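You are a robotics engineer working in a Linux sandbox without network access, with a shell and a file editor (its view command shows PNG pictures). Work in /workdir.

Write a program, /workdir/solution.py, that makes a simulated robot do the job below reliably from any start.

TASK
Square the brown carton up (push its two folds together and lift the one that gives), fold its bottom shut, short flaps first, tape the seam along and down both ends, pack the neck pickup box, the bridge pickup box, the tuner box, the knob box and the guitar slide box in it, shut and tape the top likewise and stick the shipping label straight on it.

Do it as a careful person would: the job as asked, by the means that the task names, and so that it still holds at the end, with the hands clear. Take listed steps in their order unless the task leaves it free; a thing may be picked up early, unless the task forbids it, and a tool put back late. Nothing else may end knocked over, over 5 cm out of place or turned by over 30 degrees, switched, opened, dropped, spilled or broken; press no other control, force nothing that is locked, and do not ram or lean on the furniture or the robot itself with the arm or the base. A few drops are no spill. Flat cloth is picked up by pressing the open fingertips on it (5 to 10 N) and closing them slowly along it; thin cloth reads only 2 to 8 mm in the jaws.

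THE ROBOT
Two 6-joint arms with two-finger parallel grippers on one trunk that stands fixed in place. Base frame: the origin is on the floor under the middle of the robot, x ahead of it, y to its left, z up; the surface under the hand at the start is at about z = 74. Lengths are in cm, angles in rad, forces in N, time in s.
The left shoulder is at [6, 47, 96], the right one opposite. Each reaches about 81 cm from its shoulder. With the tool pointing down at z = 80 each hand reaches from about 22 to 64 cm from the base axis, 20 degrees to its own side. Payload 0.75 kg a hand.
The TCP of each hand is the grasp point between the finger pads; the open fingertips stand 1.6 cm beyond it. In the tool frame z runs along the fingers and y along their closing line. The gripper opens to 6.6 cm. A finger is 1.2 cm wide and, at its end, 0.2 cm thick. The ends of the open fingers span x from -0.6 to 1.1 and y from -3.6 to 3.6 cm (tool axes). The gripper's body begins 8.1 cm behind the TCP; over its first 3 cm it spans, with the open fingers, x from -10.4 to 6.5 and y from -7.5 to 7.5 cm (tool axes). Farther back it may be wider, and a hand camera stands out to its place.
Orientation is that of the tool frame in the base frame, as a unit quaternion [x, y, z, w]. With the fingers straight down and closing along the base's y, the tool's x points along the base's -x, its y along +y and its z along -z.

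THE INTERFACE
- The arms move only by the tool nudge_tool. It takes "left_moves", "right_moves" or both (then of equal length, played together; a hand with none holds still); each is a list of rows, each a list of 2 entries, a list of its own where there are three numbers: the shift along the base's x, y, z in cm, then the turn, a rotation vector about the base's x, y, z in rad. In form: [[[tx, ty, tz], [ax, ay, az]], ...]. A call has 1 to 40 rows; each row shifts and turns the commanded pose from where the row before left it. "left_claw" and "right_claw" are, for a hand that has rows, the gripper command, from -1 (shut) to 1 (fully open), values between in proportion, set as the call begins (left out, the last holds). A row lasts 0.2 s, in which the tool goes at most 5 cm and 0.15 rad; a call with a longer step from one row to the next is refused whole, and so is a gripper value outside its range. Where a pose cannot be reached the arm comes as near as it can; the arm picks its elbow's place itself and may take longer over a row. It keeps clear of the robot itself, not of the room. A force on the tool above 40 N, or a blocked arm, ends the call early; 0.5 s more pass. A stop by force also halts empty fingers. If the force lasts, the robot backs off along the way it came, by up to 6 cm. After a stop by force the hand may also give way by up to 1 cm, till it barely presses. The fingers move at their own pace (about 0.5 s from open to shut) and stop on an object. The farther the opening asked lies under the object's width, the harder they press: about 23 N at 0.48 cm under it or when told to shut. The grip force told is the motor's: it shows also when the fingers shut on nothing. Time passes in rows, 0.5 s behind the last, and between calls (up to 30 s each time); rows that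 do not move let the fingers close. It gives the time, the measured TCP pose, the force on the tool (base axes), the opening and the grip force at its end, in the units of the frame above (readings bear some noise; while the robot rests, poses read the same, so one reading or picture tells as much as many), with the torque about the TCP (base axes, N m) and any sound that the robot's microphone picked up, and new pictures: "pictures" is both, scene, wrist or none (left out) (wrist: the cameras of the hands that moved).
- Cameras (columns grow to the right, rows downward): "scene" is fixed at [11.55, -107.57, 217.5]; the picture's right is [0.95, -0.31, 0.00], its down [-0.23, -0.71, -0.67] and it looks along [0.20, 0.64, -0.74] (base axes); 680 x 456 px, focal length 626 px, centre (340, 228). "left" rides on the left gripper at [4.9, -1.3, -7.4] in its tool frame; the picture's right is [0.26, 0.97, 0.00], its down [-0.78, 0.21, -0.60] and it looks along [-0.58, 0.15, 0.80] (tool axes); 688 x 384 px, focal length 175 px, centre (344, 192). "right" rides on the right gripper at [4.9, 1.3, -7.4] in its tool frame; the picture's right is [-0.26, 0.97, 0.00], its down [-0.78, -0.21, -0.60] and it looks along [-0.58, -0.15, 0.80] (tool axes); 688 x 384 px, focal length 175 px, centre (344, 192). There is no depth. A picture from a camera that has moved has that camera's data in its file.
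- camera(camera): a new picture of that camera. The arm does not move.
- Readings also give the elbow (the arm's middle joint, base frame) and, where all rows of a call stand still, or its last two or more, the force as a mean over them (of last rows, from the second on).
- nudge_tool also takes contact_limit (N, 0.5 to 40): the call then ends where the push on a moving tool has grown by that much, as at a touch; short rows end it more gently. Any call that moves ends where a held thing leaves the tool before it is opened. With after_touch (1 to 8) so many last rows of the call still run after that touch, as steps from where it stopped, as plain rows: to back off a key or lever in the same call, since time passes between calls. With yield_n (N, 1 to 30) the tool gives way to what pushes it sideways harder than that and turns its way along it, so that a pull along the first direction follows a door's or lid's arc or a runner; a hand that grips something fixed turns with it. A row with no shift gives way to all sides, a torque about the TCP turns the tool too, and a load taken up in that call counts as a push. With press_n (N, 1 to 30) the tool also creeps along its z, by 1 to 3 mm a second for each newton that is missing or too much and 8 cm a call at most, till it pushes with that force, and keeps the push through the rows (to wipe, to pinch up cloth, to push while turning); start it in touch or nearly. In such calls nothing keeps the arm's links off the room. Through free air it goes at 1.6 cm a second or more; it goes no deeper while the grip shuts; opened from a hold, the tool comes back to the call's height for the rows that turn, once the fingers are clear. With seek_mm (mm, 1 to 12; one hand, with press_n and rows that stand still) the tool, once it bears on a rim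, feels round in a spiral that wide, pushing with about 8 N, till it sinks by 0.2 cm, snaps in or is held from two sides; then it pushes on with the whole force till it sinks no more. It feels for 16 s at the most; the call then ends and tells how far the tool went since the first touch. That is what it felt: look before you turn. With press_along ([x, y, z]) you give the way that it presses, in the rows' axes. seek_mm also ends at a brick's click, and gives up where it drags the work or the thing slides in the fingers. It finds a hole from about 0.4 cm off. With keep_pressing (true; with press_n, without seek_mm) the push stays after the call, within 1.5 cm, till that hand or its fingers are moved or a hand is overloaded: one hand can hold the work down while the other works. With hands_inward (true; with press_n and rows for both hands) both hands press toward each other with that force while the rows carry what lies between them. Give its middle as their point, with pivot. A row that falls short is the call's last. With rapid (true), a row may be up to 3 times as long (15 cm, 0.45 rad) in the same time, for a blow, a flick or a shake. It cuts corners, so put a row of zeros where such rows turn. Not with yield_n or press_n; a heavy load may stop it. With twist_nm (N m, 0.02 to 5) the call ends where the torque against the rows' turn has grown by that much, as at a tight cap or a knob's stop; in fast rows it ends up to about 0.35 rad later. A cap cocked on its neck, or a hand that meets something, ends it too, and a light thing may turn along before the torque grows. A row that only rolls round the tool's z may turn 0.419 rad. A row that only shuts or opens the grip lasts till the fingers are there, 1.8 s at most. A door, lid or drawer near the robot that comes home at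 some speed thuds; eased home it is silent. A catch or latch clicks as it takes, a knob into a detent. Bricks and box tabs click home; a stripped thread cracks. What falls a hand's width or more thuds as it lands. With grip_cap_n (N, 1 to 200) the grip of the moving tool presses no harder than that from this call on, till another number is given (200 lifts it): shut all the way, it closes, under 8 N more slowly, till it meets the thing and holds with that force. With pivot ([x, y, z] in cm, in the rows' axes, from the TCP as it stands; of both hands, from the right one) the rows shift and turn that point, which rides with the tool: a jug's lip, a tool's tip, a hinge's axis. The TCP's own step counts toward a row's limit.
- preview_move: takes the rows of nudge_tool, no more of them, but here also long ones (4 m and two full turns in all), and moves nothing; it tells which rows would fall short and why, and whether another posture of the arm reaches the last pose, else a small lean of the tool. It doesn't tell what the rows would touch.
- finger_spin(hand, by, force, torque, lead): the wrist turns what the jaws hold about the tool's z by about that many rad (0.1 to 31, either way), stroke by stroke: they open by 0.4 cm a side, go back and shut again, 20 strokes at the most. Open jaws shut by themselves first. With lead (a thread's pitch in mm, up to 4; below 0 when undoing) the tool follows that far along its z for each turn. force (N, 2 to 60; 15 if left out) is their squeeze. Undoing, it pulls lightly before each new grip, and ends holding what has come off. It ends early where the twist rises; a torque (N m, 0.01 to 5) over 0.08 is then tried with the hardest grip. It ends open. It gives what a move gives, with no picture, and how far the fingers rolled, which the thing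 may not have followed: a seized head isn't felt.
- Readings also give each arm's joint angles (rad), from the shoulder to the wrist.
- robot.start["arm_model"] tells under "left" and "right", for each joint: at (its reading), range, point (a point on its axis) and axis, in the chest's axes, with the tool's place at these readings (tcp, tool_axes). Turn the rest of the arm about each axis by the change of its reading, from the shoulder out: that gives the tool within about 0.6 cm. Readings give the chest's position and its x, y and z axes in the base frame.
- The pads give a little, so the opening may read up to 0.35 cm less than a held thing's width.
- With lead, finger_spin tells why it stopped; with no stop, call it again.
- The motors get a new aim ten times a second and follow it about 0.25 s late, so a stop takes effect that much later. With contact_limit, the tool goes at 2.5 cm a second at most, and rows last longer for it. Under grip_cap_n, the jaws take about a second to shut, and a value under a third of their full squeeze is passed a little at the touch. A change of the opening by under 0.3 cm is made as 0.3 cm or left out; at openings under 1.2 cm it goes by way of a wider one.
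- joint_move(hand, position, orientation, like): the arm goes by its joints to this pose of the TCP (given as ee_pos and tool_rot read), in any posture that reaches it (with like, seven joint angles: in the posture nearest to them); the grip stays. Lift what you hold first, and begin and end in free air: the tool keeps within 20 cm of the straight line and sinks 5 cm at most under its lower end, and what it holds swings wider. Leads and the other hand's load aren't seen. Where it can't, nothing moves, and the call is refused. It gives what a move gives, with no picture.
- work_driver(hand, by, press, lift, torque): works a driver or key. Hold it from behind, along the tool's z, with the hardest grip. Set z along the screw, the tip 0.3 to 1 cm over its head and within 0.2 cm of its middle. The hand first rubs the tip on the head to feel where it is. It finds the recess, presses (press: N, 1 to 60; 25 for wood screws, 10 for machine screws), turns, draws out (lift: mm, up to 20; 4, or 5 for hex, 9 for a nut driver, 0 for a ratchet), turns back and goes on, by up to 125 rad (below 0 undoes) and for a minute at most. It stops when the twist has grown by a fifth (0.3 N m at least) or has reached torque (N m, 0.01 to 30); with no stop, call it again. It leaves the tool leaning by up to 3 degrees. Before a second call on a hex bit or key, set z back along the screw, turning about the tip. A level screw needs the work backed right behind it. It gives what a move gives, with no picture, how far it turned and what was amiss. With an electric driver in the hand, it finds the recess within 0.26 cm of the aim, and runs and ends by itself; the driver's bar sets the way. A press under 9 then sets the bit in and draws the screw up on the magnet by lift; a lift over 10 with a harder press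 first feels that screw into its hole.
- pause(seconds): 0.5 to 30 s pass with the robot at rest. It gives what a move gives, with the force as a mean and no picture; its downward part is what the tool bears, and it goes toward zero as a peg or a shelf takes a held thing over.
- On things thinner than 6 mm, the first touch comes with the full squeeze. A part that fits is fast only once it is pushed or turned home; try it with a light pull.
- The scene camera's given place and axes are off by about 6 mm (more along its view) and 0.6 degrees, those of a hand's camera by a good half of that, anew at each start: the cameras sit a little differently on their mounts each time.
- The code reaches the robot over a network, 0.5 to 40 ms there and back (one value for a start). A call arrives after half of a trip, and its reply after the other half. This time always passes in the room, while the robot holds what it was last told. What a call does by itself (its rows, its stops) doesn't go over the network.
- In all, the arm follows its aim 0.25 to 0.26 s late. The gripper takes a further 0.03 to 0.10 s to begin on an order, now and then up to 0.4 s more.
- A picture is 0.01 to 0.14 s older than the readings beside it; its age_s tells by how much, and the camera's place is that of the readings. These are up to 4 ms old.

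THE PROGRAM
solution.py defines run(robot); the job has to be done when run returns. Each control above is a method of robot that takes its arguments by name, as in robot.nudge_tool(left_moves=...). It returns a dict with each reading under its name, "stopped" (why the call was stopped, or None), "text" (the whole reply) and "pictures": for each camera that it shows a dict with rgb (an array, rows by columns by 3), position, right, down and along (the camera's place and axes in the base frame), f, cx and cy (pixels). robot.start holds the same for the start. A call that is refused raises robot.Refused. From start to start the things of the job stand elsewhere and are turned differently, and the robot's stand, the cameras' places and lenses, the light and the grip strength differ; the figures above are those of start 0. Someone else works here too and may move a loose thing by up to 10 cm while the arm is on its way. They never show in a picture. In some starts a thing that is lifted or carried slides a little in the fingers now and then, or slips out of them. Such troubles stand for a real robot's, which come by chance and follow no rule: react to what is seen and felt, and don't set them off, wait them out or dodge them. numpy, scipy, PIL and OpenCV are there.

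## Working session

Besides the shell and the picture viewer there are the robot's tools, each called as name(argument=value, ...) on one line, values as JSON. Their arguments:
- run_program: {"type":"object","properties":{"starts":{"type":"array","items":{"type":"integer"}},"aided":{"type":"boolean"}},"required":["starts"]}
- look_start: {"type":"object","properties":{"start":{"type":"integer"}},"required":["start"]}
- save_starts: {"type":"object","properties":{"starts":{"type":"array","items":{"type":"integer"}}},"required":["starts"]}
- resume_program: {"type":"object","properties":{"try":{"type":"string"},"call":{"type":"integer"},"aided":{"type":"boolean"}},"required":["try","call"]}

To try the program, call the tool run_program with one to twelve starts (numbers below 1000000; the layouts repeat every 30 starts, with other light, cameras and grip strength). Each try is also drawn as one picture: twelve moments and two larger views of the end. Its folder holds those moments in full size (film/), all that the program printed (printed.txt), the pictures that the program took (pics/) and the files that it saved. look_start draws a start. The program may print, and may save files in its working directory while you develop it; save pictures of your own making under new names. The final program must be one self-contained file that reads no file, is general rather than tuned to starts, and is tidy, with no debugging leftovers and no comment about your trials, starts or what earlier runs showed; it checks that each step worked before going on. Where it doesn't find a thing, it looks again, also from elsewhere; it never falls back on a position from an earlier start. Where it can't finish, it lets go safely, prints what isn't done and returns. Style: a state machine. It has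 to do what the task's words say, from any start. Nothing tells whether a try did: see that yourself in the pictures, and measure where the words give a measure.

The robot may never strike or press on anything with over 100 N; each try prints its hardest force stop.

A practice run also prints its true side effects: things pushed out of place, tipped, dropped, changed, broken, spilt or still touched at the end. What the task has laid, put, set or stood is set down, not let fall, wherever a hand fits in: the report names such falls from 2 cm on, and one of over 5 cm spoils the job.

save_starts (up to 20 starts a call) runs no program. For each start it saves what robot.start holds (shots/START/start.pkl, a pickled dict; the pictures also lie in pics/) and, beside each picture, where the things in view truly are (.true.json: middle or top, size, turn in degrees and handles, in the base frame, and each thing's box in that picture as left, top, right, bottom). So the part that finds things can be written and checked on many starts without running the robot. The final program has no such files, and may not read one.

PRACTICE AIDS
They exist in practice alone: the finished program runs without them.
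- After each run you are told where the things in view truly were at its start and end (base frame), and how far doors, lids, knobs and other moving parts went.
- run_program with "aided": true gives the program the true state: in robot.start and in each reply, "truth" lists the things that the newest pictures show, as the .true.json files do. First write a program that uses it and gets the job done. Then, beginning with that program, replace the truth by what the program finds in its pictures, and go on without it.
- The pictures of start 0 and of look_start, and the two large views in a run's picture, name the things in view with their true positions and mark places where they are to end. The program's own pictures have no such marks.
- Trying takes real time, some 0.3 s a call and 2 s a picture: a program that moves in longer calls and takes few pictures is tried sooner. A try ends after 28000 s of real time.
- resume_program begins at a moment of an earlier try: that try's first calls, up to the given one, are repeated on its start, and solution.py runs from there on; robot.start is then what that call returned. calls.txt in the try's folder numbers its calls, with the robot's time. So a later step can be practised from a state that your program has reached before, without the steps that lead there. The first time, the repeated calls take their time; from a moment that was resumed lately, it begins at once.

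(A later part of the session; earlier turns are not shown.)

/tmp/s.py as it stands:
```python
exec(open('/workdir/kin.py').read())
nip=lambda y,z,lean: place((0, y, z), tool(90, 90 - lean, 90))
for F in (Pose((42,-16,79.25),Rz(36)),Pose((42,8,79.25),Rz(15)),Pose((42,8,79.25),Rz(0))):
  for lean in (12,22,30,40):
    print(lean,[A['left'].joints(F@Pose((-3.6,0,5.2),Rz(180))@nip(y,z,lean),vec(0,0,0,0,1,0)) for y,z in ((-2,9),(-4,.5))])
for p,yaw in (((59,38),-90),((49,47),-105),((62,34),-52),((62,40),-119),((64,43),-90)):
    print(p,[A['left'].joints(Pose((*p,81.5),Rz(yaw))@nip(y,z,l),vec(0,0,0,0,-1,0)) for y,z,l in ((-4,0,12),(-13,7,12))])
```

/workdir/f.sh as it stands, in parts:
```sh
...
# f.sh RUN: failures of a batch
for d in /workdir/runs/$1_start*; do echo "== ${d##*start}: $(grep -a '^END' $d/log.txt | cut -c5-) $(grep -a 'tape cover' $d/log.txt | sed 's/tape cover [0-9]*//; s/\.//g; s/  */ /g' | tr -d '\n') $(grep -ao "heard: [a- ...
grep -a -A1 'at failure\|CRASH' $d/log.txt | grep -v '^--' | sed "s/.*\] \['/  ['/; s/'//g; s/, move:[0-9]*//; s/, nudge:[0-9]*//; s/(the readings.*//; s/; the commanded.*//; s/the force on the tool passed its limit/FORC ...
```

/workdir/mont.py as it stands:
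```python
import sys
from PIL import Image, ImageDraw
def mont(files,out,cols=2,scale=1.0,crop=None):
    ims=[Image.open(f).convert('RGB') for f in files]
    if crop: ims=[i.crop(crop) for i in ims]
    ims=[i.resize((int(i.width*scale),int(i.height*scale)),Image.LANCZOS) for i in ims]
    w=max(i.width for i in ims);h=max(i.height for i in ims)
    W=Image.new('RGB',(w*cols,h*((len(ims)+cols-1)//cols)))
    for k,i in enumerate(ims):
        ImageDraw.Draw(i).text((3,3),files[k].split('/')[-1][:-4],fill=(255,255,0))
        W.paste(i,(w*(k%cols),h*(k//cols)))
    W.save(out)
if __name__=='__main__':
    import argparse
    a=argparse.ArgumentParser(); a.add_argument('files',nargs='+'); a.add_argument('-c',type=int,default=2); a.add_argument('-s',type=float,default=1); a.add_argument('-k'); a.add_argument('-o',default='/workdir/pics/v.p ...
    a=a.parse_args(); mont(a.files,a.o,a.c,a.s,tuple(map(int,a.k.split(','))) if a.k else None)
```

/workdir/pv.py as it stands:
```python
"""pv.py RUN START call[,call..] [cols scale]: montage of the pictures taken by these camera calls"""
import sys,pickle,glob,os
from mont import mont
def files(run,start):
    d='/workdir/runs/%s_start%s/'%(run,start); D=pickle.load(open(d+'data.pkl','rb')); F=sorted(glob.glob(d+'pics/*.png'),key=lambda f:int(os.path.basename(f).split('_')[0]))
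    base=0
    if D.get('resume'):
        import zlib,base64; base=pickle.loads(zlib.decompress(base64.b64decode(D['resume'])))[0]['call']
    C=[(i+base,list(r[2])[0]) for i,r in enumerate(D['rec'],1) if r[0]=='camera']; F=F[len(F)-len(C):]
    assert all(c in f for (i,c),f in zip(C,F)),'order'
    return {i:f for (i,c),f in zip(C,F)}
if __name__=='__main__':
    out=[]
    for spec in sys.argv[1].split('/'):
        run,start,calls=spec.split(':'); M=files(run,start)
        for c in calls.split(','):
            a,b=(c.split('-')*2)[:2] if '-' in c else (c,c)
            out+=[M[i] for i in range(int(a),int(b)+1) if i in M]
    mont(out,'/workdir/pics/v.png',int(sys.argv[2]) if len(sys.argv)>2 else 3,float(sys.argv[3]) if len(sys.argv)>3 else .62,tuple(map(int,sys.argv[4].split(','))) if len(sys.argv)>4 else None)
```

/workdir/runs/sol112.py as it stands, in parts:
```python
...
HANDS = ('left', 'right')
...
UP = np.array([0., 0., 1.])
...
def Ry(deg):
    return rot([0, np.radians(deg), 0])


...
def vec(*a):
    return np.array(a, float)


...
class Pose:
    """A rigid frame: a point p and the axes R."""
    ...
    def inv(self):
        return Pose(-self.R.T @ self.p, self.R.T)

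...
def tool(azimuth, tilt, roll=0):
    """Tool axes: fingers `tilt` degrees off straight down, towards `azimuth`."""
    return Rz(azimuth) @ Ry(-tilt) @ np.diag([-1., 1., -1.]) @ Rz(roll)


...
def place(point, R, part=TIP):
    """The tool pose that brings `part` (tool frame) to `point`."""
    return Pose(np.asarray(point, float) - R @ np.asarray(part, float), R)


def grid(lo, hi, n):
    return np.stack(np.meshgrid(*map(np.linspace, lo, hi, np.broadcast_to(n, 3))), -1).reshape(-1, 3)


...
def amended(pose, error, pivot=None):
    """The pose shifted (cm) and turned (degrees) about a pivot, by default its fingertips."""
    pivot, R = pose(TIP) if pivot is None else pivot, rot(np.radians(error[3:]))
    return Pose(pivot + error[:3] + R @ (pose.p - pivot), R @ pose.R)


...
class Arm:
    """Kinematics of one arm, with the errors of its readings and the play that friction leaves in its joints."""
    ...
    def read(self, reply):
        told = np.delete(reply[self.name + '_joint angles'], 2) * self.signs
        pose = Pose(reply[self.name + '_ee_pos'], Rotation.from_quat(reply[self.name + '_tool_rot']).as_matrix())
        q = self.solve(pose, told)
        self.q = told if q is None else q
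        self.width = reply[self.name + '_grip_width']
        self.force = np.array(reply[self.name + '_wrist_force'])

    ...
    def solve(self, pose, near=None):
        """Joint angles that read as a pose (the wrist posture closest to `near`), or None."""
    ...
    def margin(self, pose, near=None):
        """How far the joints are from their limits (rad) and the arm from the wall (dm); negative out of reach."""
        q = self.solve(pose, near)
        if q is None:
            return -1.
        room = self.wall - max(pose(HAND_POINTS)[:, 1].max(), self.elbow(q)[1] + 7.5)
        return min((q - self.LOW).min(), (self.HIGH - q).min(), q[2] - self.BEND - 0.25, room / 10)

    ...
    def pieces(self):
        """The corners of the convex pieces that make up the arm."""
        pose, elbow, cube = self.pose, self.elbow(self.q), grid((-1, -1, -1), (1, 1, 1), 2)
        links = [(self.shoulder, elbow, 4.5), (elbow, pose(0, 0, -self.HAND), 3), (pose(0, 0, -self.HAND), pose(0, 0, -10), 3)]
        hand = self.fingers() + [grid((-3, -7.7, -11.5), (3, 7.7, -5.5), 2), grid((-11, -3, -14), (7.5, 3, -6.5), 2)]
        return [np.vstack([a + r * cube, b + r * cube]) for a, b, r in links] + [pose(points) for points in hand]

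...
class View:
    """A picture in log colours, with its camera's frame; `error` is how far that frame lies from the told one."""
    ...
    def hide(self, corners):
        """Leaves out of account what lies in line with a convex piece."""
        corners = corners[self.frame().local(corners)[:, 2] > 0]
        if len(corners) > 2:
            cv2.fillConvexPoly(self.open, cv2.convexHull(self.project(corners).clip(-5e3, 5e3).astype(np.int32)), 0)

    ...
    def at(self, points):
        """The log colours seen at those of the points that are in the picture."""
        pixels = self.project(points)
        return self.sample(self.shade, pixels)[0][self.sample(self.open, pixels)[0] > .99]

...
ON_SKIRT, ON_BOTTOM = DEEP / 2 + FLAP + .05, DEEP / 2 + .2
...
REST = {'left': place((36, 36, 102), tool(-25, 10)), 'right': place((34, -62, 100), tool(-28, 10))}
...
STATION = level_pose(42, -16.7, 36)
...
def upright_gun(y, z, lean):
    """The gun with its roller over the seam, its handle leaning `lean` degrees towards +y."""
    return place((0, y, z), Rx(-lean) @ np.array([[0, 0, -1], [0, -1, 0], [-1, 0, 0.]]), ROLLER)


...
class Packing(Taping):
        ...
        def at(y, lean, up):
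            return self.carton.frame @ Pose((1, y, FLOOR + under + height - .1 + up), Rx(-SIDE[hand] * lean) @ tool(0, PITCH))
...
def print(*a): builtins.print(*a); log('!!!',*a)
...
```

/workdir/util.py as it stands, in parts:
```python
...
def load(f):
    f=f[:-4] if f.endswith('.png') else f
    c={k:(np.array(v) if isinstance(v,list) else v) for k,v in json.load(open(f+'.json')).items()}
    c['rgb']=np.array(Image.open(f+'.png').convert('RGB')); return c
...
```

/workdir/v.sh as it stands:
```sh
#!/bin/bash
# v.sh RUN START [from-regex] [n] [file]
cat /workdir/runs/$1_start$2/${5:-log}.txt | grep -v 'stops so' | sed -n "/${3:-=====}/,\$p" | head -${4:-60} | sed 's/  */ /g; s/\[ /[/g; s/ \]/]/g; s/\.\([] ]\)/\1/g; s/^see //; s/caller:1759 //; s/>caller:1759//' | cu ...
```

```bash
cd /workdir; cat > /tmp/k.py <<'E'
import os; os.makedirs('/tmp/x',exist_ok=True); os.chdir('/tmp/x')
N={}; exec(''.join(open('/workdir/new/%s.py'%f).read() for f in 'core see things eyes handle square shut tape pack job'.split()),N); globals().update(N)
np.set_printoptions(precision=2,suppress=True,linewidth=200)
a=Arm('right')
for tilt in (38,46):
  g=Pose((-4.7,-1.78,-.5),tool(0,tilt,180)); g=Pose(g.p,Ry(-12).T@g.R) if 0 else g
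  for droop in (12,):
    G=amended(Pose(),vec(0,0,0,0,droop,0),g.p).inv()@g
    for H in (ON_SKIRT,ON_BOTTOM):
        F=STATION+UP*H; print('tilt',tilt,'H',H)
        for y,z,leans in [(-13,1,(-70,-65,-60,-55,-50)),(-9.3,6.6,(-20,-15,-10,-5,0,5,10)),(-6,6.6,(-20,-15,-10,-5,0,5,10)),(-2.5,6.6,(-20,-15,-10,-5,0,5,10)),(3,6.6,(-10,-5,0,5,10,15)),(8.5,6.6,(0,5,10,15,20,25)),(12,6.6,(0,5,10,15,20,25)),(14,4.8,(50,58,62,66,70)),(12.6,-1,(50,58,62,66,70))]:
            out=[]
            for l in leans:
                p=F@upright_gun(y,z,l)@G; q=a.solve(p); w=np.linalg.norm(p(0,0,-a.HAND)-a.shoulder)
                out.append('%d:%.2f/%.0f/%.1f'%(l,a.margin(p),w,q[4] if q is not None else 9))
            print('  ',y,' '.join(out))
E
python3 /tmp/k.py
```

```text
tilt 38 H 13.100000000000001
   -13 -70:0.29/55/1.6 -65:0.36/54/1.6 -60:0.44/54/1.5 -55:0.51/53/1.5 -50:0.59/52/1.4
   -9.3 -20:0.99/49/1.1 -15:1.01/49/1.1 -10:1.03/49/1.0 -5:1.05/48/1.0 0:1.07/48/1.0 5:1.09/47/0.9 10:1.11/47/0.9
   -6 -20:1.06/48/1.1 -15:1.07/48/1.0 -10:1.08/48/1.0 -5:1.09/47/1.0 0:1.10/47/0.9 5:1.11/47/0.9 10:1.12/47/0.9
   -2.5 -20:1.12/47/1.0 -15:1.12/47/1.0 -10:1.12/47/1.0 -5:1.12/47/0.9 0:1.12/47/0.9 5:1.11/47/0.9 10:1.11/47/0.9
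   3 -10:1.15/46/0.9 -5:1.13/47/0.9 0:1.11/47/0.9 5:1.09/47/1.0 10:1.07/48/1.0 15:1.05/48/1.0
   8.5 0:1.08/48/1.0 5:1.04/48/1.0 10:1.00/49/1.1 15:0.96/50/1.1 20:0.91/51/1.2 25:0.87/51/1.3
   12 0:1.04/48/1.0 5:0.99/49/1.0 10:0.93/50/1.1 15:0.88/51/1.2 20:0.82/52/1.3 25:0.76/53/1.3
   14 50:0.38/58/1.6 58:0.24/59/1.7 62:0.16/59/1.7 66:0.07/60/1.8 70:-0.04/60/1.8
   12.6 50:0.55/55/1.5 58:0.42/56/1.6 62:0.34/57/1.6 66:0.27/58/1.7 70:0.20/58/1.7
tilt 38 H 5.25
   -13 -70:0.13/55/1.6 -65:0.22/54/1.5 -60:0.30/53/1.5 -55:0.39/52/1.4 -50:0.47/51/1.3
   -9.3 -20:1.04/45/0.9 -15:1.09/45/0.9 -10:1.14/44/0.8 -5:1.18/44/0.8 0:1.21/43/0.7 5:1.23/43/0.7 10:1.24/42/0.7
   -6 -20:1.09/44/0.9 -15:1.14/43/0.8 -10:1.18/43/0.8 -5:1.21/43/0.7 0:1.23/42/0.7 5:1.24/42/0.7 10:1.25/42/0.7
   -2.5 -20:1.14/43/0.8 -15:1.18/42/0.8 -10:1.21/42/0.7 -5:1.23/42/0.7 0:1.24/42/0.7 5:1.25/42/0.7 10:1.24/42/0.7
   3 -10:1.23/42/0.7 -5:1.24/42/0.6 0:1.24/42/0.7 5:1.23/43/0.7 10:1.21/43/0.8 15:1.18/44/0.8
   8.5 0:1.21/43/0.7 5:1.19/44/0.8 10:1.15/45/0.8 15:1.11/45/0.9 20:1.06/46/1.0 25:1.00/47/1.1
   12 0:1.18/44/0.7 5:1.15/45/0.8 10:1.10/46/0.9 15:1.05/47/1.0 20:1.00/48/1.1 25:0.94/49/1.1
   14 50:0.49/55/1.5 58:0.34/57/1.6 62:0.26/58/1.7 66:0.18/59/1.7 70:0.09/59/1.7
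   12.6 50:0.46/53/1.4 58:0.32/55/1.5 62:0.24/56/1.6 66:0.16/57/1.6 70:0.07/58/1.7
tilt 46 H 13.100000000000001
   -13 -70:0.18/58/1.7 -65:0.26/57/1.7 -60:0.34/56/1.7 -55:0.42/56/1.6 -50:0.50/55/1.6
   -9.3 -20:0.82/52/1.3 -15:0.85/52/1.3 -10:0.87/51/1.2 -5:0.90/51/1.2 0:0.92/51/1.2 5:0.94/50/1.1 10:0.96/50/1.1
   -6 -20:0.90/51/1.3 -15:0.91/51/1.2 -10:0.93/50/1.2 -5:0.94/50/1.2 0:0.95/50/1.1 5:0.96/50/1.1 10:0.97/50/1.1
   -2.5 -20:0.97/50/1.2 -15:0.97/50/1.2 -10:0.97/50/1.2 -5:0.97/50/1.1 0:0.96/50/1.1 5:0.96/50/1.1 10:0.96/50/1.2
   3 -10:1.00/49/1.1 -5:0.98/49/1.1 0:0.96/50/1.1 5:0.94/50/1.2 10:0.92/51/1.2 15:0.89/51/1.2
   8.5 0:0.92/50/1.2 5:0.88/51/1.2 10:0.84/52/1.3 15:0.79/53/1.3 20:0.74/53/1.4 25:0.69/54/1.4
   12 0:0.88/51/1.2 5:0.82/52/1.2 10:0.76/53/1.3 15:0.70/54/1.4 20:0.63/55/1.4 25:0.56/56/1.5
   14 50:-0.02/60/1.8 58:-0.08/61/1.9 62:-0.08/62/1.9 66:-1.00/62/9.0 70:-1.00/63/9.0
   12.6 50:0.40/57/1.7 58:0.22/59/1.8 62:0.10/60/1.8 66:-0.07/60/1.9 70:-0.08/61/1.9
tilt 46 H 5.25
   -13 -70:0.03/58/1.7 -65:0.13/57/1.6 -60:0.22/56/1.6 -55:0.32/55/1.5 -50:0.40/54/1.5
   -9.3 -20:0.98/48/1.1 -15:1.03/47/1.0 -10:1.08/47/1.0 -5:1.12/46/0.9 0:1.15/46/0.9 5:1.17/45/0.9 10:1.18/45/0.9
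   -6 -20:1.03/47/1.0 -15:1.08/46/1.0 -10:1.11/46/0.9 -5:1.15/45/0.9 0:1.17/45/0.9 5:1.18/45/0.9 10:1.18/45/0.9
   -2.5 -20:1.08/45/1.0 -15:1.11/45/0.9 -10:1.15/45/0.9 -5:1.17/45/0.9 0:1.18/45/0.9 5:1.18/45/0.9 10:1.18/45/0.9
   3 -10:1.17/44/0.9 -5:1.18/45/0.9 0:1.18/45/0.9 5:1.17/45/0.9 10:1.14/46/0.9 15:1.11/46/1.0
   8.5 0:1.15/46/0.9 5:1.12/46/1.0 10:1.09/47/1.0 15:1.04/48/1.1 20:0.99/49/1.2 25:0.94/50/1.2
   12 0:1.12/46/0.9 5:1.08/47/1.0 10:1.04/48/1.1 15:0.98/49/1.1 20:0.92/51/1.2 25:0.85/52/1.3
   14 50:0.35/58/1.7 58:0.11/60/1.8 62:-0.08/60/1.9 66:-0.08/61/1.9 70:-0.08/62/1.9
   12.6 50:0.38/56/1.6 58:0.21/58/1.7 62:0.11/59/1.7 66:-0.01/60/1.8 70:-0.11/61/1.8
```

```bash
cd /workdir; ./v.sh 112 33 'put_label' 40 | cut -c1-170; for s in 37 43 47 57 59 61 62 74 75; do grep -a 'stick_label:1752' runs/112_start$s/log.txt | sed 's/  */ /g' | cut -c1-140; done
```

```text
===== put_label call 529 t 877.3 cpu 47
put_label:1950 #532 p196 lrs q0.79/409 m82 z1 box [42.5 -17.2 33.8] w90 [90 92 88 92] d[-0.3 -0.3] -0.3 | true t0 w90 [90 90 90 90] z-0.0
close_in:1523 #540 p199 lrs q0.61/381 m48 z1 box [42.6 -17.2 34.1] w90 [90 92 92 90] d[-0.2 -0.3] -0.1 | true t0 w90 [90 90 90 90] z-0.0
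open_out:1531 #549 p202 lrs q0.67/271 m42 z1 box [42.6 4.2 18.8] w90 [89 92 91 90] d[-0.2 -0.3] -1.1 | true t0 w90 [90 90 90 90] z-0.0
find:1037 #553 p204 sr q0.53/70 m8 z0 shippi [61.2 40.6 -84] d[-0.3 -0.2] -5 t0 z0.0
close_on:1046 #558 p206 sl q0.47/220 m16 z2 shippi [61.3 40.5 -79.4] d[-0.2 -0.3] -0 t0 z0.0
stick_label:1752 #566 p208 sr REJECT q0.00/0 m0 z0 box [42.6 4.2 18.8] w90 [89 92 90 90]
stick_label:1752 #566 p208 sr REJECT q0.00/0 m0 z0 box [42.6 4.2 -1.2] w90 [89 92 90 90]
 at failure p211 [42.8 4.4 79.2] y20.0 t0 w90 [? ? 90 90] ['put_label:1954', 'stick_label:1752', 'see_carton:1086']
!!! put_label: the carton is not to be seen
===== put_label call 576 t 935.5 cpu 49
see_label:1776 #579 p214 lrs q0.75/137 m26 z1 box [42.3 4.6 19.1] w90 [89 91 96 90] d[-0.5 0.2] -0.8 | true t0 w90 [90 ? 90 90] z-0.0
see_label:1779 #579 p214 lrs q0.60/161 m21 z1 label [-3.6 0 0] [4 31.3 19] -86.09542605597797
put_label:1950 #582 p217 lrs q0.74/142 m27 z0 box [42.3 4.7 19.2] w90 [89 91 92 94] d[-0.5 0.2] -0.7 | true t0 w90 [90 ? 90 90] z-0.0
find:1037 #584 p219 sr REJECT q0.00/0 m0 z0 shippi [48.5 18 -45] d[12.6 -17.5] 22 t92 z16.7
find:1037 #584 p219 sr REJECT q0.23/69 m1 z0 shippi [60.9 40 -74] d[25 4.5] -7 t92 z16.7
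find:1037 #587 p221 sr REJECT q0.00/0 m0 z0 shippi [61.3 40.5 -79.4] d[25.3 5] -12 t92 z16.8
find:1037 #587 p221 sr REJECT q0.00/0 m0 z0 shippi [61.3 40.5 -79.4] d[25.3 5] -12 t92 z16.8
find:1037 #590 p223 sr REJECT q0.00/0 m0 z0 shippi [61.3 40.5 -79.4] d[25.3 5.1] -13 t92 z16.8
find:1037 #590 p223 sr REJECT q0.00/0 m0 z0 shippi [61.3 40.5 -79.4] d[25.3 5.1] -13 t92 z16.8
find:1037 #593 p225 sr REJECT q0.29/8 m0 z2 shippi [60.3 41.2 -70.2] d[24.3 5.8] -4 t92 z16.9
find:1037 #593 p225 sr REJECT q0.29/8 m0 z2 shippi [60.3 41.2 -70.2] d[24.3 5.8] -4 t92 z16.9
find:1037 #596 p227 sr REJECT q0.26/11 m0 z1 shippi [60.5 40.9 -84.6] d[24.5 5.5] -19 t92 z16.9
find:1037 #596 p227 sr REJECT q0.26/11 m1 z1 shippi [60.5 40.9 -84.6] d[24.5 5.5] -19 t92 z16.9
 at failure p230 [42.8 4.4 79.2] y19.9 t0 w90 [90 90 90 90] ['put_label:1954', 'peel_label:1735', 'find:1039']
!!! put_label: the shipping label is not to be found
===== put_label call 603 t 955.7 cpu 51
see_label:1776 #606 p233 lrs q0.81/112 m25 z0 box [42.3 4.6 19.1] w90 [89 91 93 90] d[-0.5 0.2] -0.8 | true t0 w90 [90 90 90 90] z-0.0
see_label:1779 #606 p233 lrs q0.65/133 m20 z1 label [-3.6 0 0] [3.5 30.4 18.5] -66.05286397526983
put_label:1950 #609 p236 lrs q0.80/112 m24 z1 box [42.3 4.6 19.1] w90 [88 91 98 92] d[-0.5 0.2] -0.8 | true t0 w90 [90 90 90 90] z-0.0
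find:1037 #611 p238 sr REJECT q0.00/0 m0 z0 shippi [48 17.5 -45] d[12.3 -17.1] 1 t90 z16.2
find:1037 #611 p238 sr REJECT q0.23/69 m1 z0 shippi [60.9 40 -74.1] d[25.2 5.4] -28 t90 z16.2
find:1037 #614 p240 sr REJECT q0.00/0 m0 z0 shippi [61.3 40.5 -79.4] d[25.6 5.9] -20 t91 z16.2
find:1037 #614 p240 sr REJECT q0.00/0 m0 z0 shippi [61.3 40.5 -79.4] d[25.6 5.9] -20 t91 z16.2
find:1037 #617 p242 sr REJECT q0.00/0 m0 z0 shippi [61.3 40.5 -79.4] d[25.7 6] -28 t90 z16.2
find:1037 #617 p242 sr REJECT q0.00/0 m0 z0 shippi [61.3 40.5 -79.4] d[25.7 6] -28 t90 z16.2
find:1037 #620 p244 sr REJECT q0.27/10 m-0 z2 shippi [60.5 41.3 -68.8] d[24.9 6.8] -7 t91 z16.2
find:1037 #620 p244 sr REJECT q0.27/10 m0 z2 shippi [60.5 41.3 -68.8] d[24.9 6.8] -7 t91 z16.2
find:1037 #623 p246 sr REJECT q0.26/10 m1 z0 shippi [60.8 40.8 -76.3] d[25.1 6.2] -24 t90 z16.2
find:1037 #623 p246 sr REJECT q0.26/10 m1 z0 shippi [60.8 40.8 -76.3] d[25.1 6.2] -24 t90 z16.2
see stick_label:1752 #596 p218 sr q0.70/156 m27 z1 box [42.5 0.6 19.5] w90 [90 87 69 90] d[-0.5 0. ] -0.0 | true t0 w90 [90 90 90 90] z-0.1
see stick_label:1752 #628 p226 sr q0.78/154 m32 z0 box [42.7 -2.7 18.5] w90 [111 106 86 87] d[-0.1 0.3] -0.1 | true t0 w90 [90 ? 90 90] z-0.
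see stick_label:1752 #702 p256 sr q0.71/178 m31 z0 box [42.5 0.3 18.8] w90 [109 100 95 89] d[0. 0.1] -0.1 | true t0 w90 [? 90 90 90] z-0.0
see stick_label:1752 #567 p206 sr q0.67/151 m24 z0 box [42.9 5.5 18.3] w90 [92 92 87 86] d[0.5 0.2] 0.2 | true t0 w89 [90 90 90 90] z-0.0
see stick_label:1752 #579 p210 sr q0.79/119 m26 z0 box [42.4 0.3 19.6] w90 [98 94 89 91] d[-0.3 0.1] -0.0 | true t0 w90 [? 90 90 90] z-0.0
see stick_label:1752 #575 p208 sr q0.80/143 m31 z0 box [42.6 -1.8 19.6] w90 [108 99 87 88]
see stick_label:1752 #694 p251 sr q0.73/112 m21 z0 box [42.5 -0.5 19.9] w90 [94 93 91 88] d[-0.1 0.1] 0.3 | true t0 w90 [? 90 90 90] z-0.0
see stick_label:1752 #596 p217 sr q0.77/181 m36 z0 box [42.8 5.6 18.8] w90 [95 94 88 87] d[ 0.4 -0. ] -0.6 | true t0 w90 [? 90 90 90] z-0.0
see stick_label:1752 #705 p255 sr q0.79/126 m27 z0 box [42.6 1. 19.6] w90 [94 82 87 87] d[-0. -0.4] -0.2 | true t0 w90 [? 90 90 90] z-0.0
```

```bash
cd /workdir; python3 pv.py 112:33:565-569 3 0.7; ./v.sh 112 33 '^55[0-9] ' 22 trace | cut -c1-150
```

```text
550 899 shift:1544>open_out:1532 l[0 15.3 14.6]>[-0 0 0.4] F[0 0 -7] w6.6 r[-0 -15.2 14.8]>[0 -0.1 0.2] F[0 0 -6] w6.6 [42.8 4.4 79.2] y19.9 t0 w90 [9
551 905 put_label:1953>rest:1030 r[-29.4 -59.8 20.9]>[-0 -0.1 -0.1] F[8 -4 4] w6.6 [42.8 4.4 79.2] y19.9 t0 w90 [90 90 90 90]
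find:1037 #553 p204 sr q0.53/70 m8 z0 shippi [61.2 40.6 -84] d[-0.3 -0.2] -5 t0 z0.0
554 910 close_on:1045>hover:1733 l[20.5 30.5 8.3]>[0 0.1 -0] F[-6 3 1] w3.0 [42.8 4.4 79.2] y19.9 t0 w90 [90 ? 90 90]
555 911 close_on:1045>hover:1734 l[21.7 30.3 3]>[-0.1 -0 -0.2] F[-4 2 4] w3.0 [42.8 4.4 79.2] y19.9 t0 w90 [90 ? 90 90]
556 911 close_on:1045>hover:1734 l[21.4 30.2 2.7]>[0.1 0.1 0] F[2 -2 3] w3.0 [42.8 4.4 79.2] y19.9 t0 w90 [90 ? 90 90]
close_on:1046 #558 p206 sl q0.47/220 m16 z2 shippi [61.3 40.5 -79.4] d[-0.2 -0.3] -0 t0 z0.0
559 912 put_label:1954>peel_label:1737 l[22.5 29.4 2.3]>[-0 0 -0.1] F[-4 2 5] w3.0 
560 914 put_label:1954>peel_label:1739 l[25.2 29.1 2.2]>[0.1 -0.1 0] F[-6 2 6] w3.0 
561 916 put_label:1954>peel_label:1740 l[25.3 29.1 2.4]>[-0.1 -0 -0.2] F[-11 1 9] w0.0 
562 917 put_label:1954>peel_label:1747 l[24 29.2 2.8]>[-0.1 -0 -0.1] F[5 -2 -9] w0.0 
563 919 put_label:1954>peel_label:1747 l[20.5 29.7 4.3]>[-0.1 -0 -0.1] F[5 -1 -9] w0.0 
564 921 put_label:1954>peel_label:1747 l[16.6 30.3 9.3]>[-0.1 -0 -0.1] F[4 -3 -9] w0.0 
stick_label:1752 #566 p208 sr REJECT q0.00/0 m0 z0 box [42.6 4.2 18.8] w90 [89 92 90 90]
stick_label:1752 #566 p208 sr REJECT q0.00/0 m0 z0 box [42.6 4.2 -1.2] w90 [89 92 90 90]
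 at failure p211 [42.8 4.4 79.2] y20.0 t0 w90 [? ? 90 90] ['put_label:1954', 'stick_label:1752', 'see_carton:1086']
!!! put_label: the carton is not to be seen
570 923 let_go:1818>withdraw:1832 l[16.5 30.3 9.3]>[0.1 0 -0] F[4 -2 -10] w1.5 r[-29.5 -59.8 20.8]>[0 -0 -0] F[3 -2 0] w6.6 [42.8 4.4 79.2] y20.0 t0 w
571 925 let_go:1818>withdraw:1833 l[12.7 30.8 10.8]>[0.1 0.1 -0.7] F[5 -3 -6] w1.5 r[-29.4 -60.1 26.4]>[-0.2 0.2 0] F[0 -1 -5] w6.6 [42.8 4.4 79.2] y2
572 928 let_go:1818>rest:1029 l[13.5 15.4 20.9]>[-0 -0.1 0.8] F[0 -2 -7] w1.5 [42.8 4.4 79.2] y20.0 t0 w90 [? ? 90 90]
573 930 let_go:1818>rest:1029 l[5 24.6 7.1]>[11 -6 13.8] F[3 -1 0] w1.5 [42.8 4.4 79.2] y20.0 t0 w90 [? ? 90 90]
574 931 let_go:1818>rest:1029 l[4.1 32.1 22.3]>[-0.2 0.1 0.5] F[1 0 -4] w1.5 [42.8 4.4 79.2] y20.0 t0 w90 [? ? 90 90]
```

View /workdir/pics/v.png

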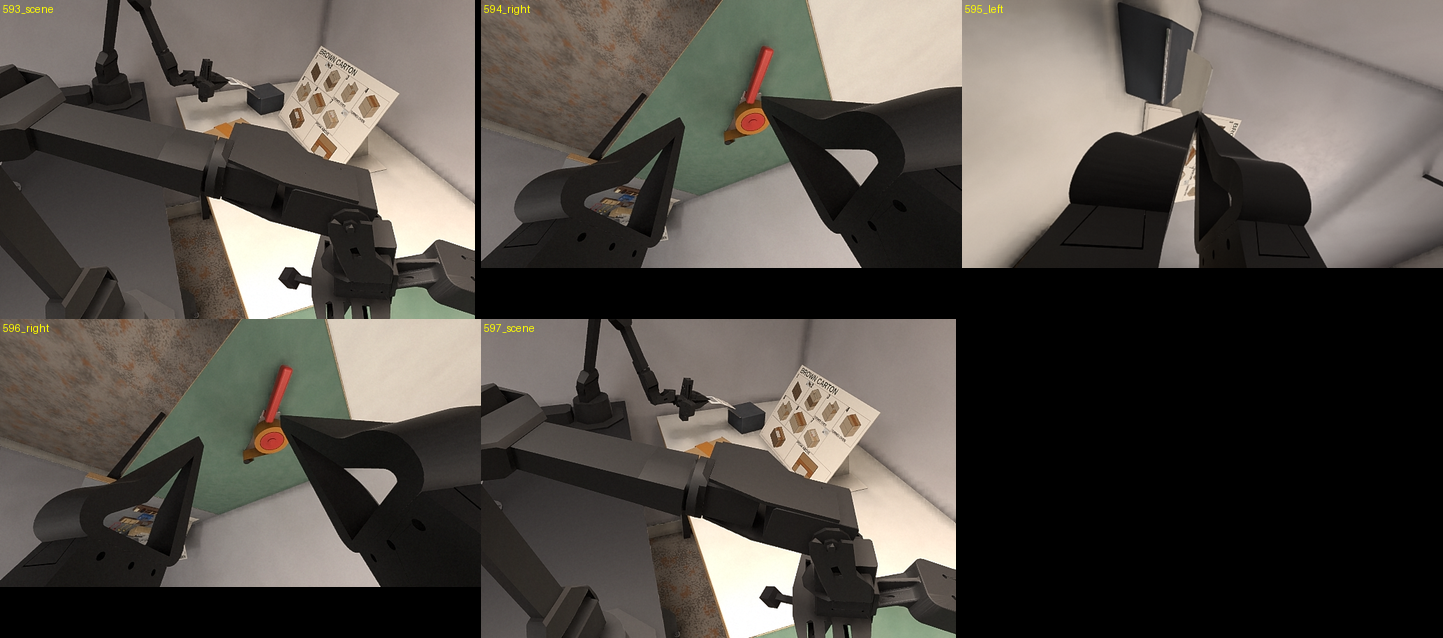

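```bash
cd /workdir; ls shots | wc -l; cat > /tmp/k.py <<'E'
import os,pickle,glob; os.makedirs('/tmp/x',exist_ok=True); os.chdir('/tmp/x')
N={}; exec(''.join(open('/workdir/new/%s.py'%f).read() for f in 'core see things eyes handle square shut tape pack job'.split()),N); globals().update(N)
np.set_printoptions(precision=0,suppress=True,linewidth=200)
arms={h:Arm(h) for h in HANDS}
C={'REST':REST['right'],'low':place((30,-66,92),tool(-38,25)),'out':place((40,-72,90),tool(-36,30)),'back':place((16,-76,100),tool(-70,10)),'far':place((44,-66,92),tool(-26,35))}
for s in sorted(int(d.split('/')[-2]) for d in glob.glob('/workdir/shots/*/start.pkl')):
    S=pickle.load(open('/workdir/shots/%d/start.pkl'%s,'rb')); P=S['pictures']['scene']; out=''
    for n,pose in C.items():
        v=View(P,'scene',arms); a=arms['right']; a.q=a.solve(pose); a.width=6.6
        for piece in a.pieces(): v.hide(piece)
        out+=' %s'%n+''.join(' %3d'%(100-100*len(v.at(g))/len(g)) for g in (grid((32,-12,78),(52,14,90),6),grid((32,-30,78),(54,-4,90),6),grid((30,20,76),(64,58,76),6)))
    print(s,np.array(P['position']),int(P['f']),out)
E
python3 /tmp/k.py
```

```text
30
0 [  12. -108.  218.] 626  REST   0   5   0 low   0   0   0 out   0   0   0 back   0   0   0 far   0   0   0
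1 [ 21. -59. 165.] 413  REST   0   0   0 low   0   0   0 out   0   0   0 back   0   0   0 far   0   0   0
2 [-66. -81. 188.] 626  REST   2  50   0 low  10  68   0 out   0  21   0 back   5  57   0 far   0  28   0
3 [-20. -96. 216.] 626  REST   0  14   0 low   0   0   0 out   0  10   0 back   0   0   0 far   0  12   0
4 [ 26. -54. 168.] 384  REST   0   0   0 low   0   0   0 out   0   0   0 back   0   0   0 far   0   0   0
5 [  1. -63. 188.] 626  REST   0   0   0 low   0   0   0 out   0   0   0 back   0   0   0 far   0   0   0
6 [ 16. -38. 167.] 400  REST   0   0   0 low   0   0   0 out   0   0   0 back   0   0   0 far   0   0   0
7 [ 31. -76. 148.] 429  REST   0  11   0 low   0   0   0 out   0   0   0 back   0   0   0 far   0   0   0
8 [ -9. -35. 165.] 507  REST   0   0   0 low   0   0   0 out   0   0   0 back   0   0   0 far   0   0   0
9 [ 18. -76. 145.] 463  REST  43  87   2 low   0   0   0 out   0   9   0 back   0   0   0 far   4  28   0
10 [-17. -61. 207.] 626  REST   0   0   0 low   0   0   0 out   0   0   0 back   0   0   0 far   0   0   0
11 [ 30. -70. 156.] 435  REST   0   0   0 low   0   0   0 out   0   0   0 back   0   0   0 far   0   0   0
12 [  1. -80. 173.] 626  REST   0  25   0 low   0   0   0 out   2  11   0 back   0   0   0 far   2  15   0
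13 [  -4. -144.  179.] 626  REST  87  77  55 low  19  37   5 out  50  62  36 back   6  12   5 far  65  72  38
14 [ 27.  15. 186.] 557  REST   0   0   0 low   0   0   0 out   0   0   0 back   0   0   0 far   0   0   0
15 [  7.  50. 174.] 570  REST   0   0   2 low   0   0   2 out   0   0   2 back   0   0   2 far   0   0   2
16 [ 20. -71. 150.] 467  REST   0  20   0 low   0   0   0 out   0   0   0 back   0   0   0 far   0   2   0
17 [  -3. -109.  202.] 626  REST   1  31   0 low   0   0   0 out   0   7   0 back   0   0   0 far   0  14   0
18 [ -9. -94. 189.] 626  REST   2  37   0 low   0   3   0 out   5  22   0 back   0   0   0 far   7  28   0
19 [-35. -79. 221.] 626  REST   0   6   0 low   0   0   0 out   0   4   0 back   0   5   0 far   0   8   0
20 [ 25. -52. 167.] 428  REST   0   0   0 low   0   0   0 out   0   0   0 back   0   0   0 far   0   0   0
21 [ -5. -59. 201.] 626  REST   0   0   0 low   0   0   0 out   0   0   0 back   0   0   0 far   0   0   0
22 [  8. -53. 170.] 486  REST   0   0   0 low   0   0   0 out   0   0   0 back   0   0   0 far   0   0   0
23 [ 30. -68. 139.] 436  REST   0  17   0 low   0   0   0 out   0   0   0 back   0   0   0 far   0   0   0
24 [ 18. -69. 192.] 623  REST   0   0   0 low   0   0   0 out   0   0   0 back   0   0   0 far   0   0   0
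25 [ 25. -97. 175.] 571  REST   0  16   0 low   0   0   0 out   0   0   0 back   0   0   0 far   0   2   0
26 [ -28. -108.  207.] 626  REST   9  52   0 low   1  14   0 out  10  38   0 back   6  14   0 far  14  48   0
27 [ 20. -44. 164.] 460  REST   0   0   0 low   0   0   0 out   0   0   0 back   0   0   0 far   0   0   0
28 [ 33. -58. 161.] 391  REST   0   0   0 low   0   0   0 out   0   0   0 back   0   0   0 far   0   0   0
29 [ 32. -64. 155.] 411  REST   0   0   0 low   0   0   0 out   0   0   0 back   0   0   0 far   0   0   0
```

```bash
cd /workdir; ./v.sh 112 40 '=====' 50 | cut -c1-170; ./v.sh 112 40 'bring_to_bench' 45 trace | grep -v '^[a-z_]*:' | cut -c1-200
```

```text
===== survey call 0 t 0.0 cpu 0
survey:1842 #5 p5 rsl q0.92/318 m77 z9 tube [43.9 13.9 -90.9 2] d[0.1 -0.1] -0.9 true w2 z0.4
survey:1842 #5 p5 rsl q0.72/383 m64 z6 tape g [46.1 -24.6 4.6] 
survey:1842 #5 p5 rsl q0.73/174 m32 z1 shippi [54.6 38 -90.7] d[0.3 0] -1 t0 z0.0
survey:1842 #5 p5 rsl q0.75/97 m19 z2 neck p [30.4 37.4 65.4] d[0.5 0.4] -1 t0 z-0.0
survey:1842 #5 p5 rsl q0.71/66 m13 z1 bridge [61.7 14.6 87.2] d[0.3 -0.3] -3 t0 z-0.0
survey:1842 #5 p5 rsl q0.76/104 m20 z3 tuner [40.6 54.7 132.9] d[0.7 0.4] -0 t0 z0.0
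survey:1842 #5 p5 rsl q0.77/50 m12 z1 knob b [30.2 53 86.8] d[0.5 0.4] -0 t0 z-0.0
survey:1842 #5 p5 rsl q0.66/60 m10 z1 guitar [42.9 -42.4 103.6] d[-0.4 -0.5] 1 t0 z0.0
wall 63.0
===== park_gun call 7 t 6.8 cpu 2
find:1037 #9 p9 sr q0.64/217 m30 z2 tape g [46.2 -24.5 4.5] 
close_on:1046 #12 p11 sr q0.67/283 m42 z4 tape g [46.4 -24.4 4.5] d[0.2 -0.1] -1 t0 z0.0
move_gun:1148 #21 p13 sr q0.75/247 m47 z1 tape g [52 -63.4 -50.2] d[0.4 -0.2] -0 t0 z0.0
===== clear_bench call 22 t 32.7 cpu 4
close_on:1046 #29 p15 sl q0.68/172 m28 z1 bridge [61.9 14.9 89.4] d[0.5 0] -1 t0 z-0.0
move_aside:1238 #41 p18 sl q0.69/130 m21 z3 bridge [42.2 32.7 157.7] [8.5 5 3.6] d[0.7 0.5] 1 t0 z-0.0
===== bring_to_bench call 42 t 58.6 cpu 5
find:1037 #45 p21 slr q0.91/214 m54 z2 tube [44.1 14 -90.7 2] d[0.3 -0] -0.7 true w2 z0.4
close_on:1046 #49 p24 slr q0.86/297 m67 z4 tube [44.2 14.2 -90.3 2] d[0.4 0] -0.3 true w2 z0.4
carry_flat:1303 #62 p27 lrs q0.90/141 m36 z2 tube [43.8 17.3 -90.2 2] d[0.3 0.1] -0.7 true w2 z0.4
 at failure p30 [43.5 9 74.7] y0.5 t0 w2 [0 ? 0 0] ['bring_to_bench:1865']
!!! bring_to_bench: the flat carton did not come to the bench
===== bring_to_bench call 69 t 96.6 cpu 7
find:1037 #72 p33 slr q0.91/219 m56 z2 tube [43.8 17.1 -90.4 2] d[0.3 0.1] -1.0 true w2 z0.4
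close_on:1046 #76 p36 slr q0.76/321 m60 z3 tube [43.8 17.1 -89.8 2] d[0.4 -0.1] -0.3 true w2 z0.4
STOP 77 bring_to_bench:1862>carry_flat:1288 stopped in row 1 (left hand): the force on the tool passed its limit at 42 N (the readings are from after the 
 at failure p39 [43.5 9 74.7] y0.4 t0 w2 [0 ? 0 0] ['bring_to_bench:1862', 'carry_flat:1288', 'move:355', 'nudge:333']
!!! bring_to_bench: stopped in row 1 (left hand): the force on the tool passed its limit at 42 N (the readings are from after the stop); the commanded pose is now the mea
===== bring_to_bench call 84 t 115.9 cpu 8
find:1037 #87 p42 slr q0.91/221 m56 z1 tube [43.8 17.1 -90.4 2] d[0.3 -0] -0.8 true w2 z0.4
close_on:1046 #91 p45 slr q0.76/319 m61 z1 tube [43.8 17.1 -90 2] d[0.4 -0.1] -0.4 true w2 z0.4
STOP 92 bring_to_bench:1862>carry_flat:1288 stopped in row 1 (left hand): the force on the tool passed its limit at 40 N (the readings are from after the 
 at failure p48 [43.5 9 74.7] y0.4 t0 w2 [0 ? 0 0] ['bring_to_bench:1862', 'carry_flat:1288', 'move:355', 'nudge:333']
!!! bring_to_bench: stopped in row 1 (left hand): the force on the tool passed its limit at 40 N (the readings are from after the stop); the commanded pose is now the mea
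===== bring_to_bench call 99 t 135.3 cpu 9
find:1037 #102 p51 slr q0.91/223 m57 z1 tube [43.8 17.1 -90.4 2] d[0.3 -0] -0.8 true w2 z0.4
STOP 103 carry_flat:1287>close_on:1045 stopped in row 22 (left hand): the force on the tool passed its limit at 40 N (the readings are from after the
 at failure p54 [43.5 9 74.7] y0.5 t0 w2 [0 ? 0 0] ['bring_to_bench:1862', 'carry_flat:1287', 'close_on:1045', '<lambda>:1286', 'travel:388', 'move:355', 'nudge:333']
!!! giving up: stopped in row 22 (left hand): the force on the tool passed its limit at 40 N (the readings are from after the stop); the commanded pose is now the measure
END bring_to_bench 141.2 cpu 10 {'bring_to_bench': 3}
===== bring_to_bench call 42 t 58.6 cpu 5
46 64 carry_flat:1287>close_on:1045 l[48.7 24.6 77.5]>[0.3 -0.3 -0.2] F[3 -1 4] w6.6 r[48.1 -12.4 77.5]>[0.4 0 -0.4] F[2 1 2] w6.6 [43.8 6 74.7] y-0.1 t0 w2 [? -0 ? ?]
50 66 bring_to_bench:1862>carry_flat:1288 l[48.9 24.3 76.6]>[0.2 -0.1 -0] F[-6 1 6] w6.5 r[48.7 -12.3 75.9]>[0.1 0.5 0.5] F[-9 -6 4] w6.6 [43.8 6 74.7] y-0.0 t0 w2 [0 ? ? 0]
51 69 bring_to_bench:1862>carry_flat:1289 P5 l[49 24.3 76.5]>[-0.1 0.1 0.1] F[-2 0 7] w6.5 [43.8 6 74.7] y-0.0 t0 w2 [0 ? ? 0]
52 72 bring_to_bench:1862>carry_flat:1289 P5 r[48.8 -12.4 75.1]>[-0 0 0.8] F[-6 -5 7] w6.6 [43.8 6 74.7] y-0.0 t0 w2 [0 ? ? 0]
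53 73 bring_to_bench:1862>carry_flat:1293 P5 l[49.1 24.3 76.4]>[-0 -0 0.1] F[-2 1 10] w6.5 [43.8 6 74.7] y-0.0 t0 w2 [0 ? ? 0]
54 74 bring_to_bench:1862>carry_flat:1294 r[49.4 -11.7 75.6]>[-0.5 -0.1 -0.1] F[0 0 -5] w6.6 [43.8 6 74.7] y-0.0 t0 w2 [0 ? ? 0]
55 76 bring_to_bench:1862>carry_flat:1296 r[49.6 -9 75.6]>[-0.7 0.9 -0.1] F[-11 -12 5] w6.6 [43.6 8 74.7] y1.7 t0 w2 [0 ? ? 0]
56 77 bring_to_bench:1862>carry_flat:1297 l[49.2 23.5 76.5]>[-0.1 0.1 0.1] F[0 0 -6] w6.6 [43.5 8.9 74.7] y0.2 t0 w2 [0 ? 0 0]
57 82 bring_to_bench:1862>carry_flat:1299 l[55.3 9.9 77.8]>[-0 -0.1 0.5] F[-11 8 1] w6.6 r[55.3 -21.7 77.1]>[-0 -0.1 -0.2] F[-11 -3 2] w6.6 [43.5 9 74.7] y0.1 t0 w2 [0 ? 0 0]
58 83 bring_to_bench:1862>carry_flat:1300 l[55.4 10.1 76.8]>[-0.1 0.1 0.4] F[-1 0 5] w6.6 r[55.3 -21.9 76.1]>[0 -0.2 -0.2] F[2 1 4] w6.6 [43.5 9 74.7] y0.1 t0 w2 [0 ? 0 0]
59 85 bring_to_bench:1862>carry_flat:1302 l[55.5 12.8 78.7]>[-0.2 -0.2 0.6] F[1 0 -6] w6.6 r[55.4 -24.4 79.4]>[-0.1 -0 -0.3] F[3 0 -5] w6.6 [43.5 9 74.7] y0.5 t0 w2 [0 ? 0 0]
 at failure p30 [43.5 9 74.7] y0.5 t0 w2 [0 ? 0 0] ['bring_to_bench:1865']
!!! bring_to_bench: the flat carton did not come to the bench
66 87 let_go:1818>withdraw:1832 l[55.5 12.7 78.8]>[-0.1 0 -0.1] F[1 -1 -5] w6.6 r[55.4 -24.5 79.5]>[-0 0 -0.1] F[2 0 -6] w6.6 [43.5 9 74.7] y0.5 t0 w2 [0 ? 0 0]
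67 89 let_go:1818>withdraw:1833 l[56.3 12.2 85.9]>[-0.8 0.5 -1.9] F[2 -1 -6] w6.6 r[56.2 -24.2 86.3]>[-0.8 -0.3 -1.4] F[1 0 -6] w6.6 [43.5 9 74.7] y0.5 t0 w2 [0 ? 0 0]
68 92 let_go:1818>rest:1030 l[36.2 36 102.3]>[-0.2 -0 -0.3] F[8 -3 2] w6.6 [43.5 9 74.7] y0.5 t0 w2 [0 ? 0 ?]
69 97 let_go:1818>rest:1030 r[34.3 -61.9 100.2]>[-0.3 -0.1 -0.2] F[7 -4 0] w6.6 [43.5 8.9 74.6] y0.6 t0 w2 [0 ? 0 ?]
===== bring_to_bench call 69 t 96.6 cpu 7
73 102 carry_flat:1287>close_on:1045 l[39.4 27.3 78.2]>[0.3 0.2 -0.9] F[-3 2 18] w6.6 r[39 -9.4 77.2]>[0.4 0.2 -0.1] F[2 1 3] w6.6 [43.5 9 74.7] y0.5 t0 w2 [0 ? 0 0]
STOP 77 bring_to_bench:1862>carry_flat:1288 stopped in row 1 (left hand): the force on the tool passed its limit at 42 N (the readings are from after the 
77 104 bring_to_bench:1862>carry_flat:1288 l[39.6 26.9 77.7]>[-0 0.3 -1.1] F[2 -2 -1] w6.5 r[38.9 -9.4 75.9]>[0.8 0.5 0.5] F[7 7 -5] w6.6 [43.5 9 74.7] y0.4 t0 w2 [0 ? 0 0]
 at failure p39 [43.5 9 74.7] y0.4 t0 w2 [0 ? 0 0] ['bring_to_bench:1862', 'carry_flat:1288', 'move:355', 'nudge:333']
!!! bring_to_bench: stopped in row 1 (left hand): the force on the tool passed its limit at 42 N (the readings are from after the stop); the commanded pose is now the measured one
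81 105 let_go:1818>withdraw:1832 l[39.6 26.9 77.7]>[0 -0 -0] F[1 -1 -2] w6.6 r[38.8 -9.4 75.9]>[0 0 -0] F[6 6 -6] w6.6 [43.5 9 74.7] y0.4 t0 w2 [0 ? 0 0]
82 107 let_go:1818>withdraw:1833 l[39.9 27 83.2]>[-0.3 -0.1 -0.1] F[0 1 -6] w6.6 r[39.1 -9.2 82.4]>[-0.2 -0.2 -0.9] F[0 0 -6] w6.6 [43.5 9 74.7] y0.4 t0 w2 [0 ? 0 0]
83 111 let_go:1818>rest:1030 l[36.2 36.2 101.7]>[-0.2 -0.2 0.3] F[0 0 -5] w6.6 [43.5 9 74.7] y0.5 t0 w2 [? ? 0 0]
84 116 let_go:1818>rest:1030 r[34.1 -61.8 100.1]>[-0.1 -0.2 -0.1] F[7 -3 2] w6.6 [43.5 9 74.6] y0.4 t0 w2 [0 ? 0 0]
===== bring_to_bench call 84 t 115.9 cpu 8
88 122 carry_flat:1287>close_on:1045 l[39.2 27.4 77.9]>[0.4 0.1 -0.6] F[-1 2 13] w6.6 r[39 -9.2 77.3]>[0.4 0 -0.2] F[1 0 3] w6.6 [43.5 9 74.7] y0.5 t0 w2 [0 ? 0 0]
STOP 92 bring_to_bench:1862>carry_flat:1288 stopped in row 1 (left hand): the force on the tool passed its limit at 40 N (the readings are from after the 
92 123 bring_to_bench:1862>carry_flat:1288 l[39.4 27 77.5]>[0.2 0.2 -1] F[3 -4 -3] w6.5 r[39.2 -9.2 76.1]>[0.5 0.4 0.3] F[6 6 -5] w6.6 [43.5 9 74.7] y0.4 t0 w2 [0 ? 0 0]
 at failure p48 [43.5 9 74.7] y0.4 t0 w2 [0 ? 0 0] ['bring_to_bench:1862', 'carry_flat:1288', 'move:355', 'nudge:333']
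!!! bring_to_bench: stopped in row 1 (left hand): the force on the tool passed its limit at 40 N (the readings are from after the stop); the commanded pose is now the measured one
96 125 let_go:1818>withdraw:1832 l[39.4 27 77.6]>[0 -0 -0] F[5 -3 -3] w6.6 r[39.1 -9.3 76.1]>[0 0 0] F[6 6 -5] w6.6 [43.5 9 74.7] y0.4 t0 w2 [0 ? 0 0]
97 126 let_go:1818>withdraw:1833 l[39.6 27.1 83.1]>[-0.1 -0.1 -0.1] F[-1 0 -7] w6.6 r[39.3 -9.1 82.3]>[-0.2 -0.1 -0.7] F[0 0 -7] w6.6 [43.5 9 74.7] y0.4 t0 w2 [0 ? 0 0]
98 130 let_go:1818>rest:1030 l[36.3 36 102]>[-0.3 0 0] F[1 0 -4] w6.6 [43.5 9 74.7] y0.4 t0 w2 [0 ? 0 0]
99 135 let_go:1818>rest:1030 r[33.9 -62 100]>[0.1 -0 0] F[8 -4 1] w6.6 [43.5 9 74.6] y0.4 t0 w2 [0 ? 0 0]
```

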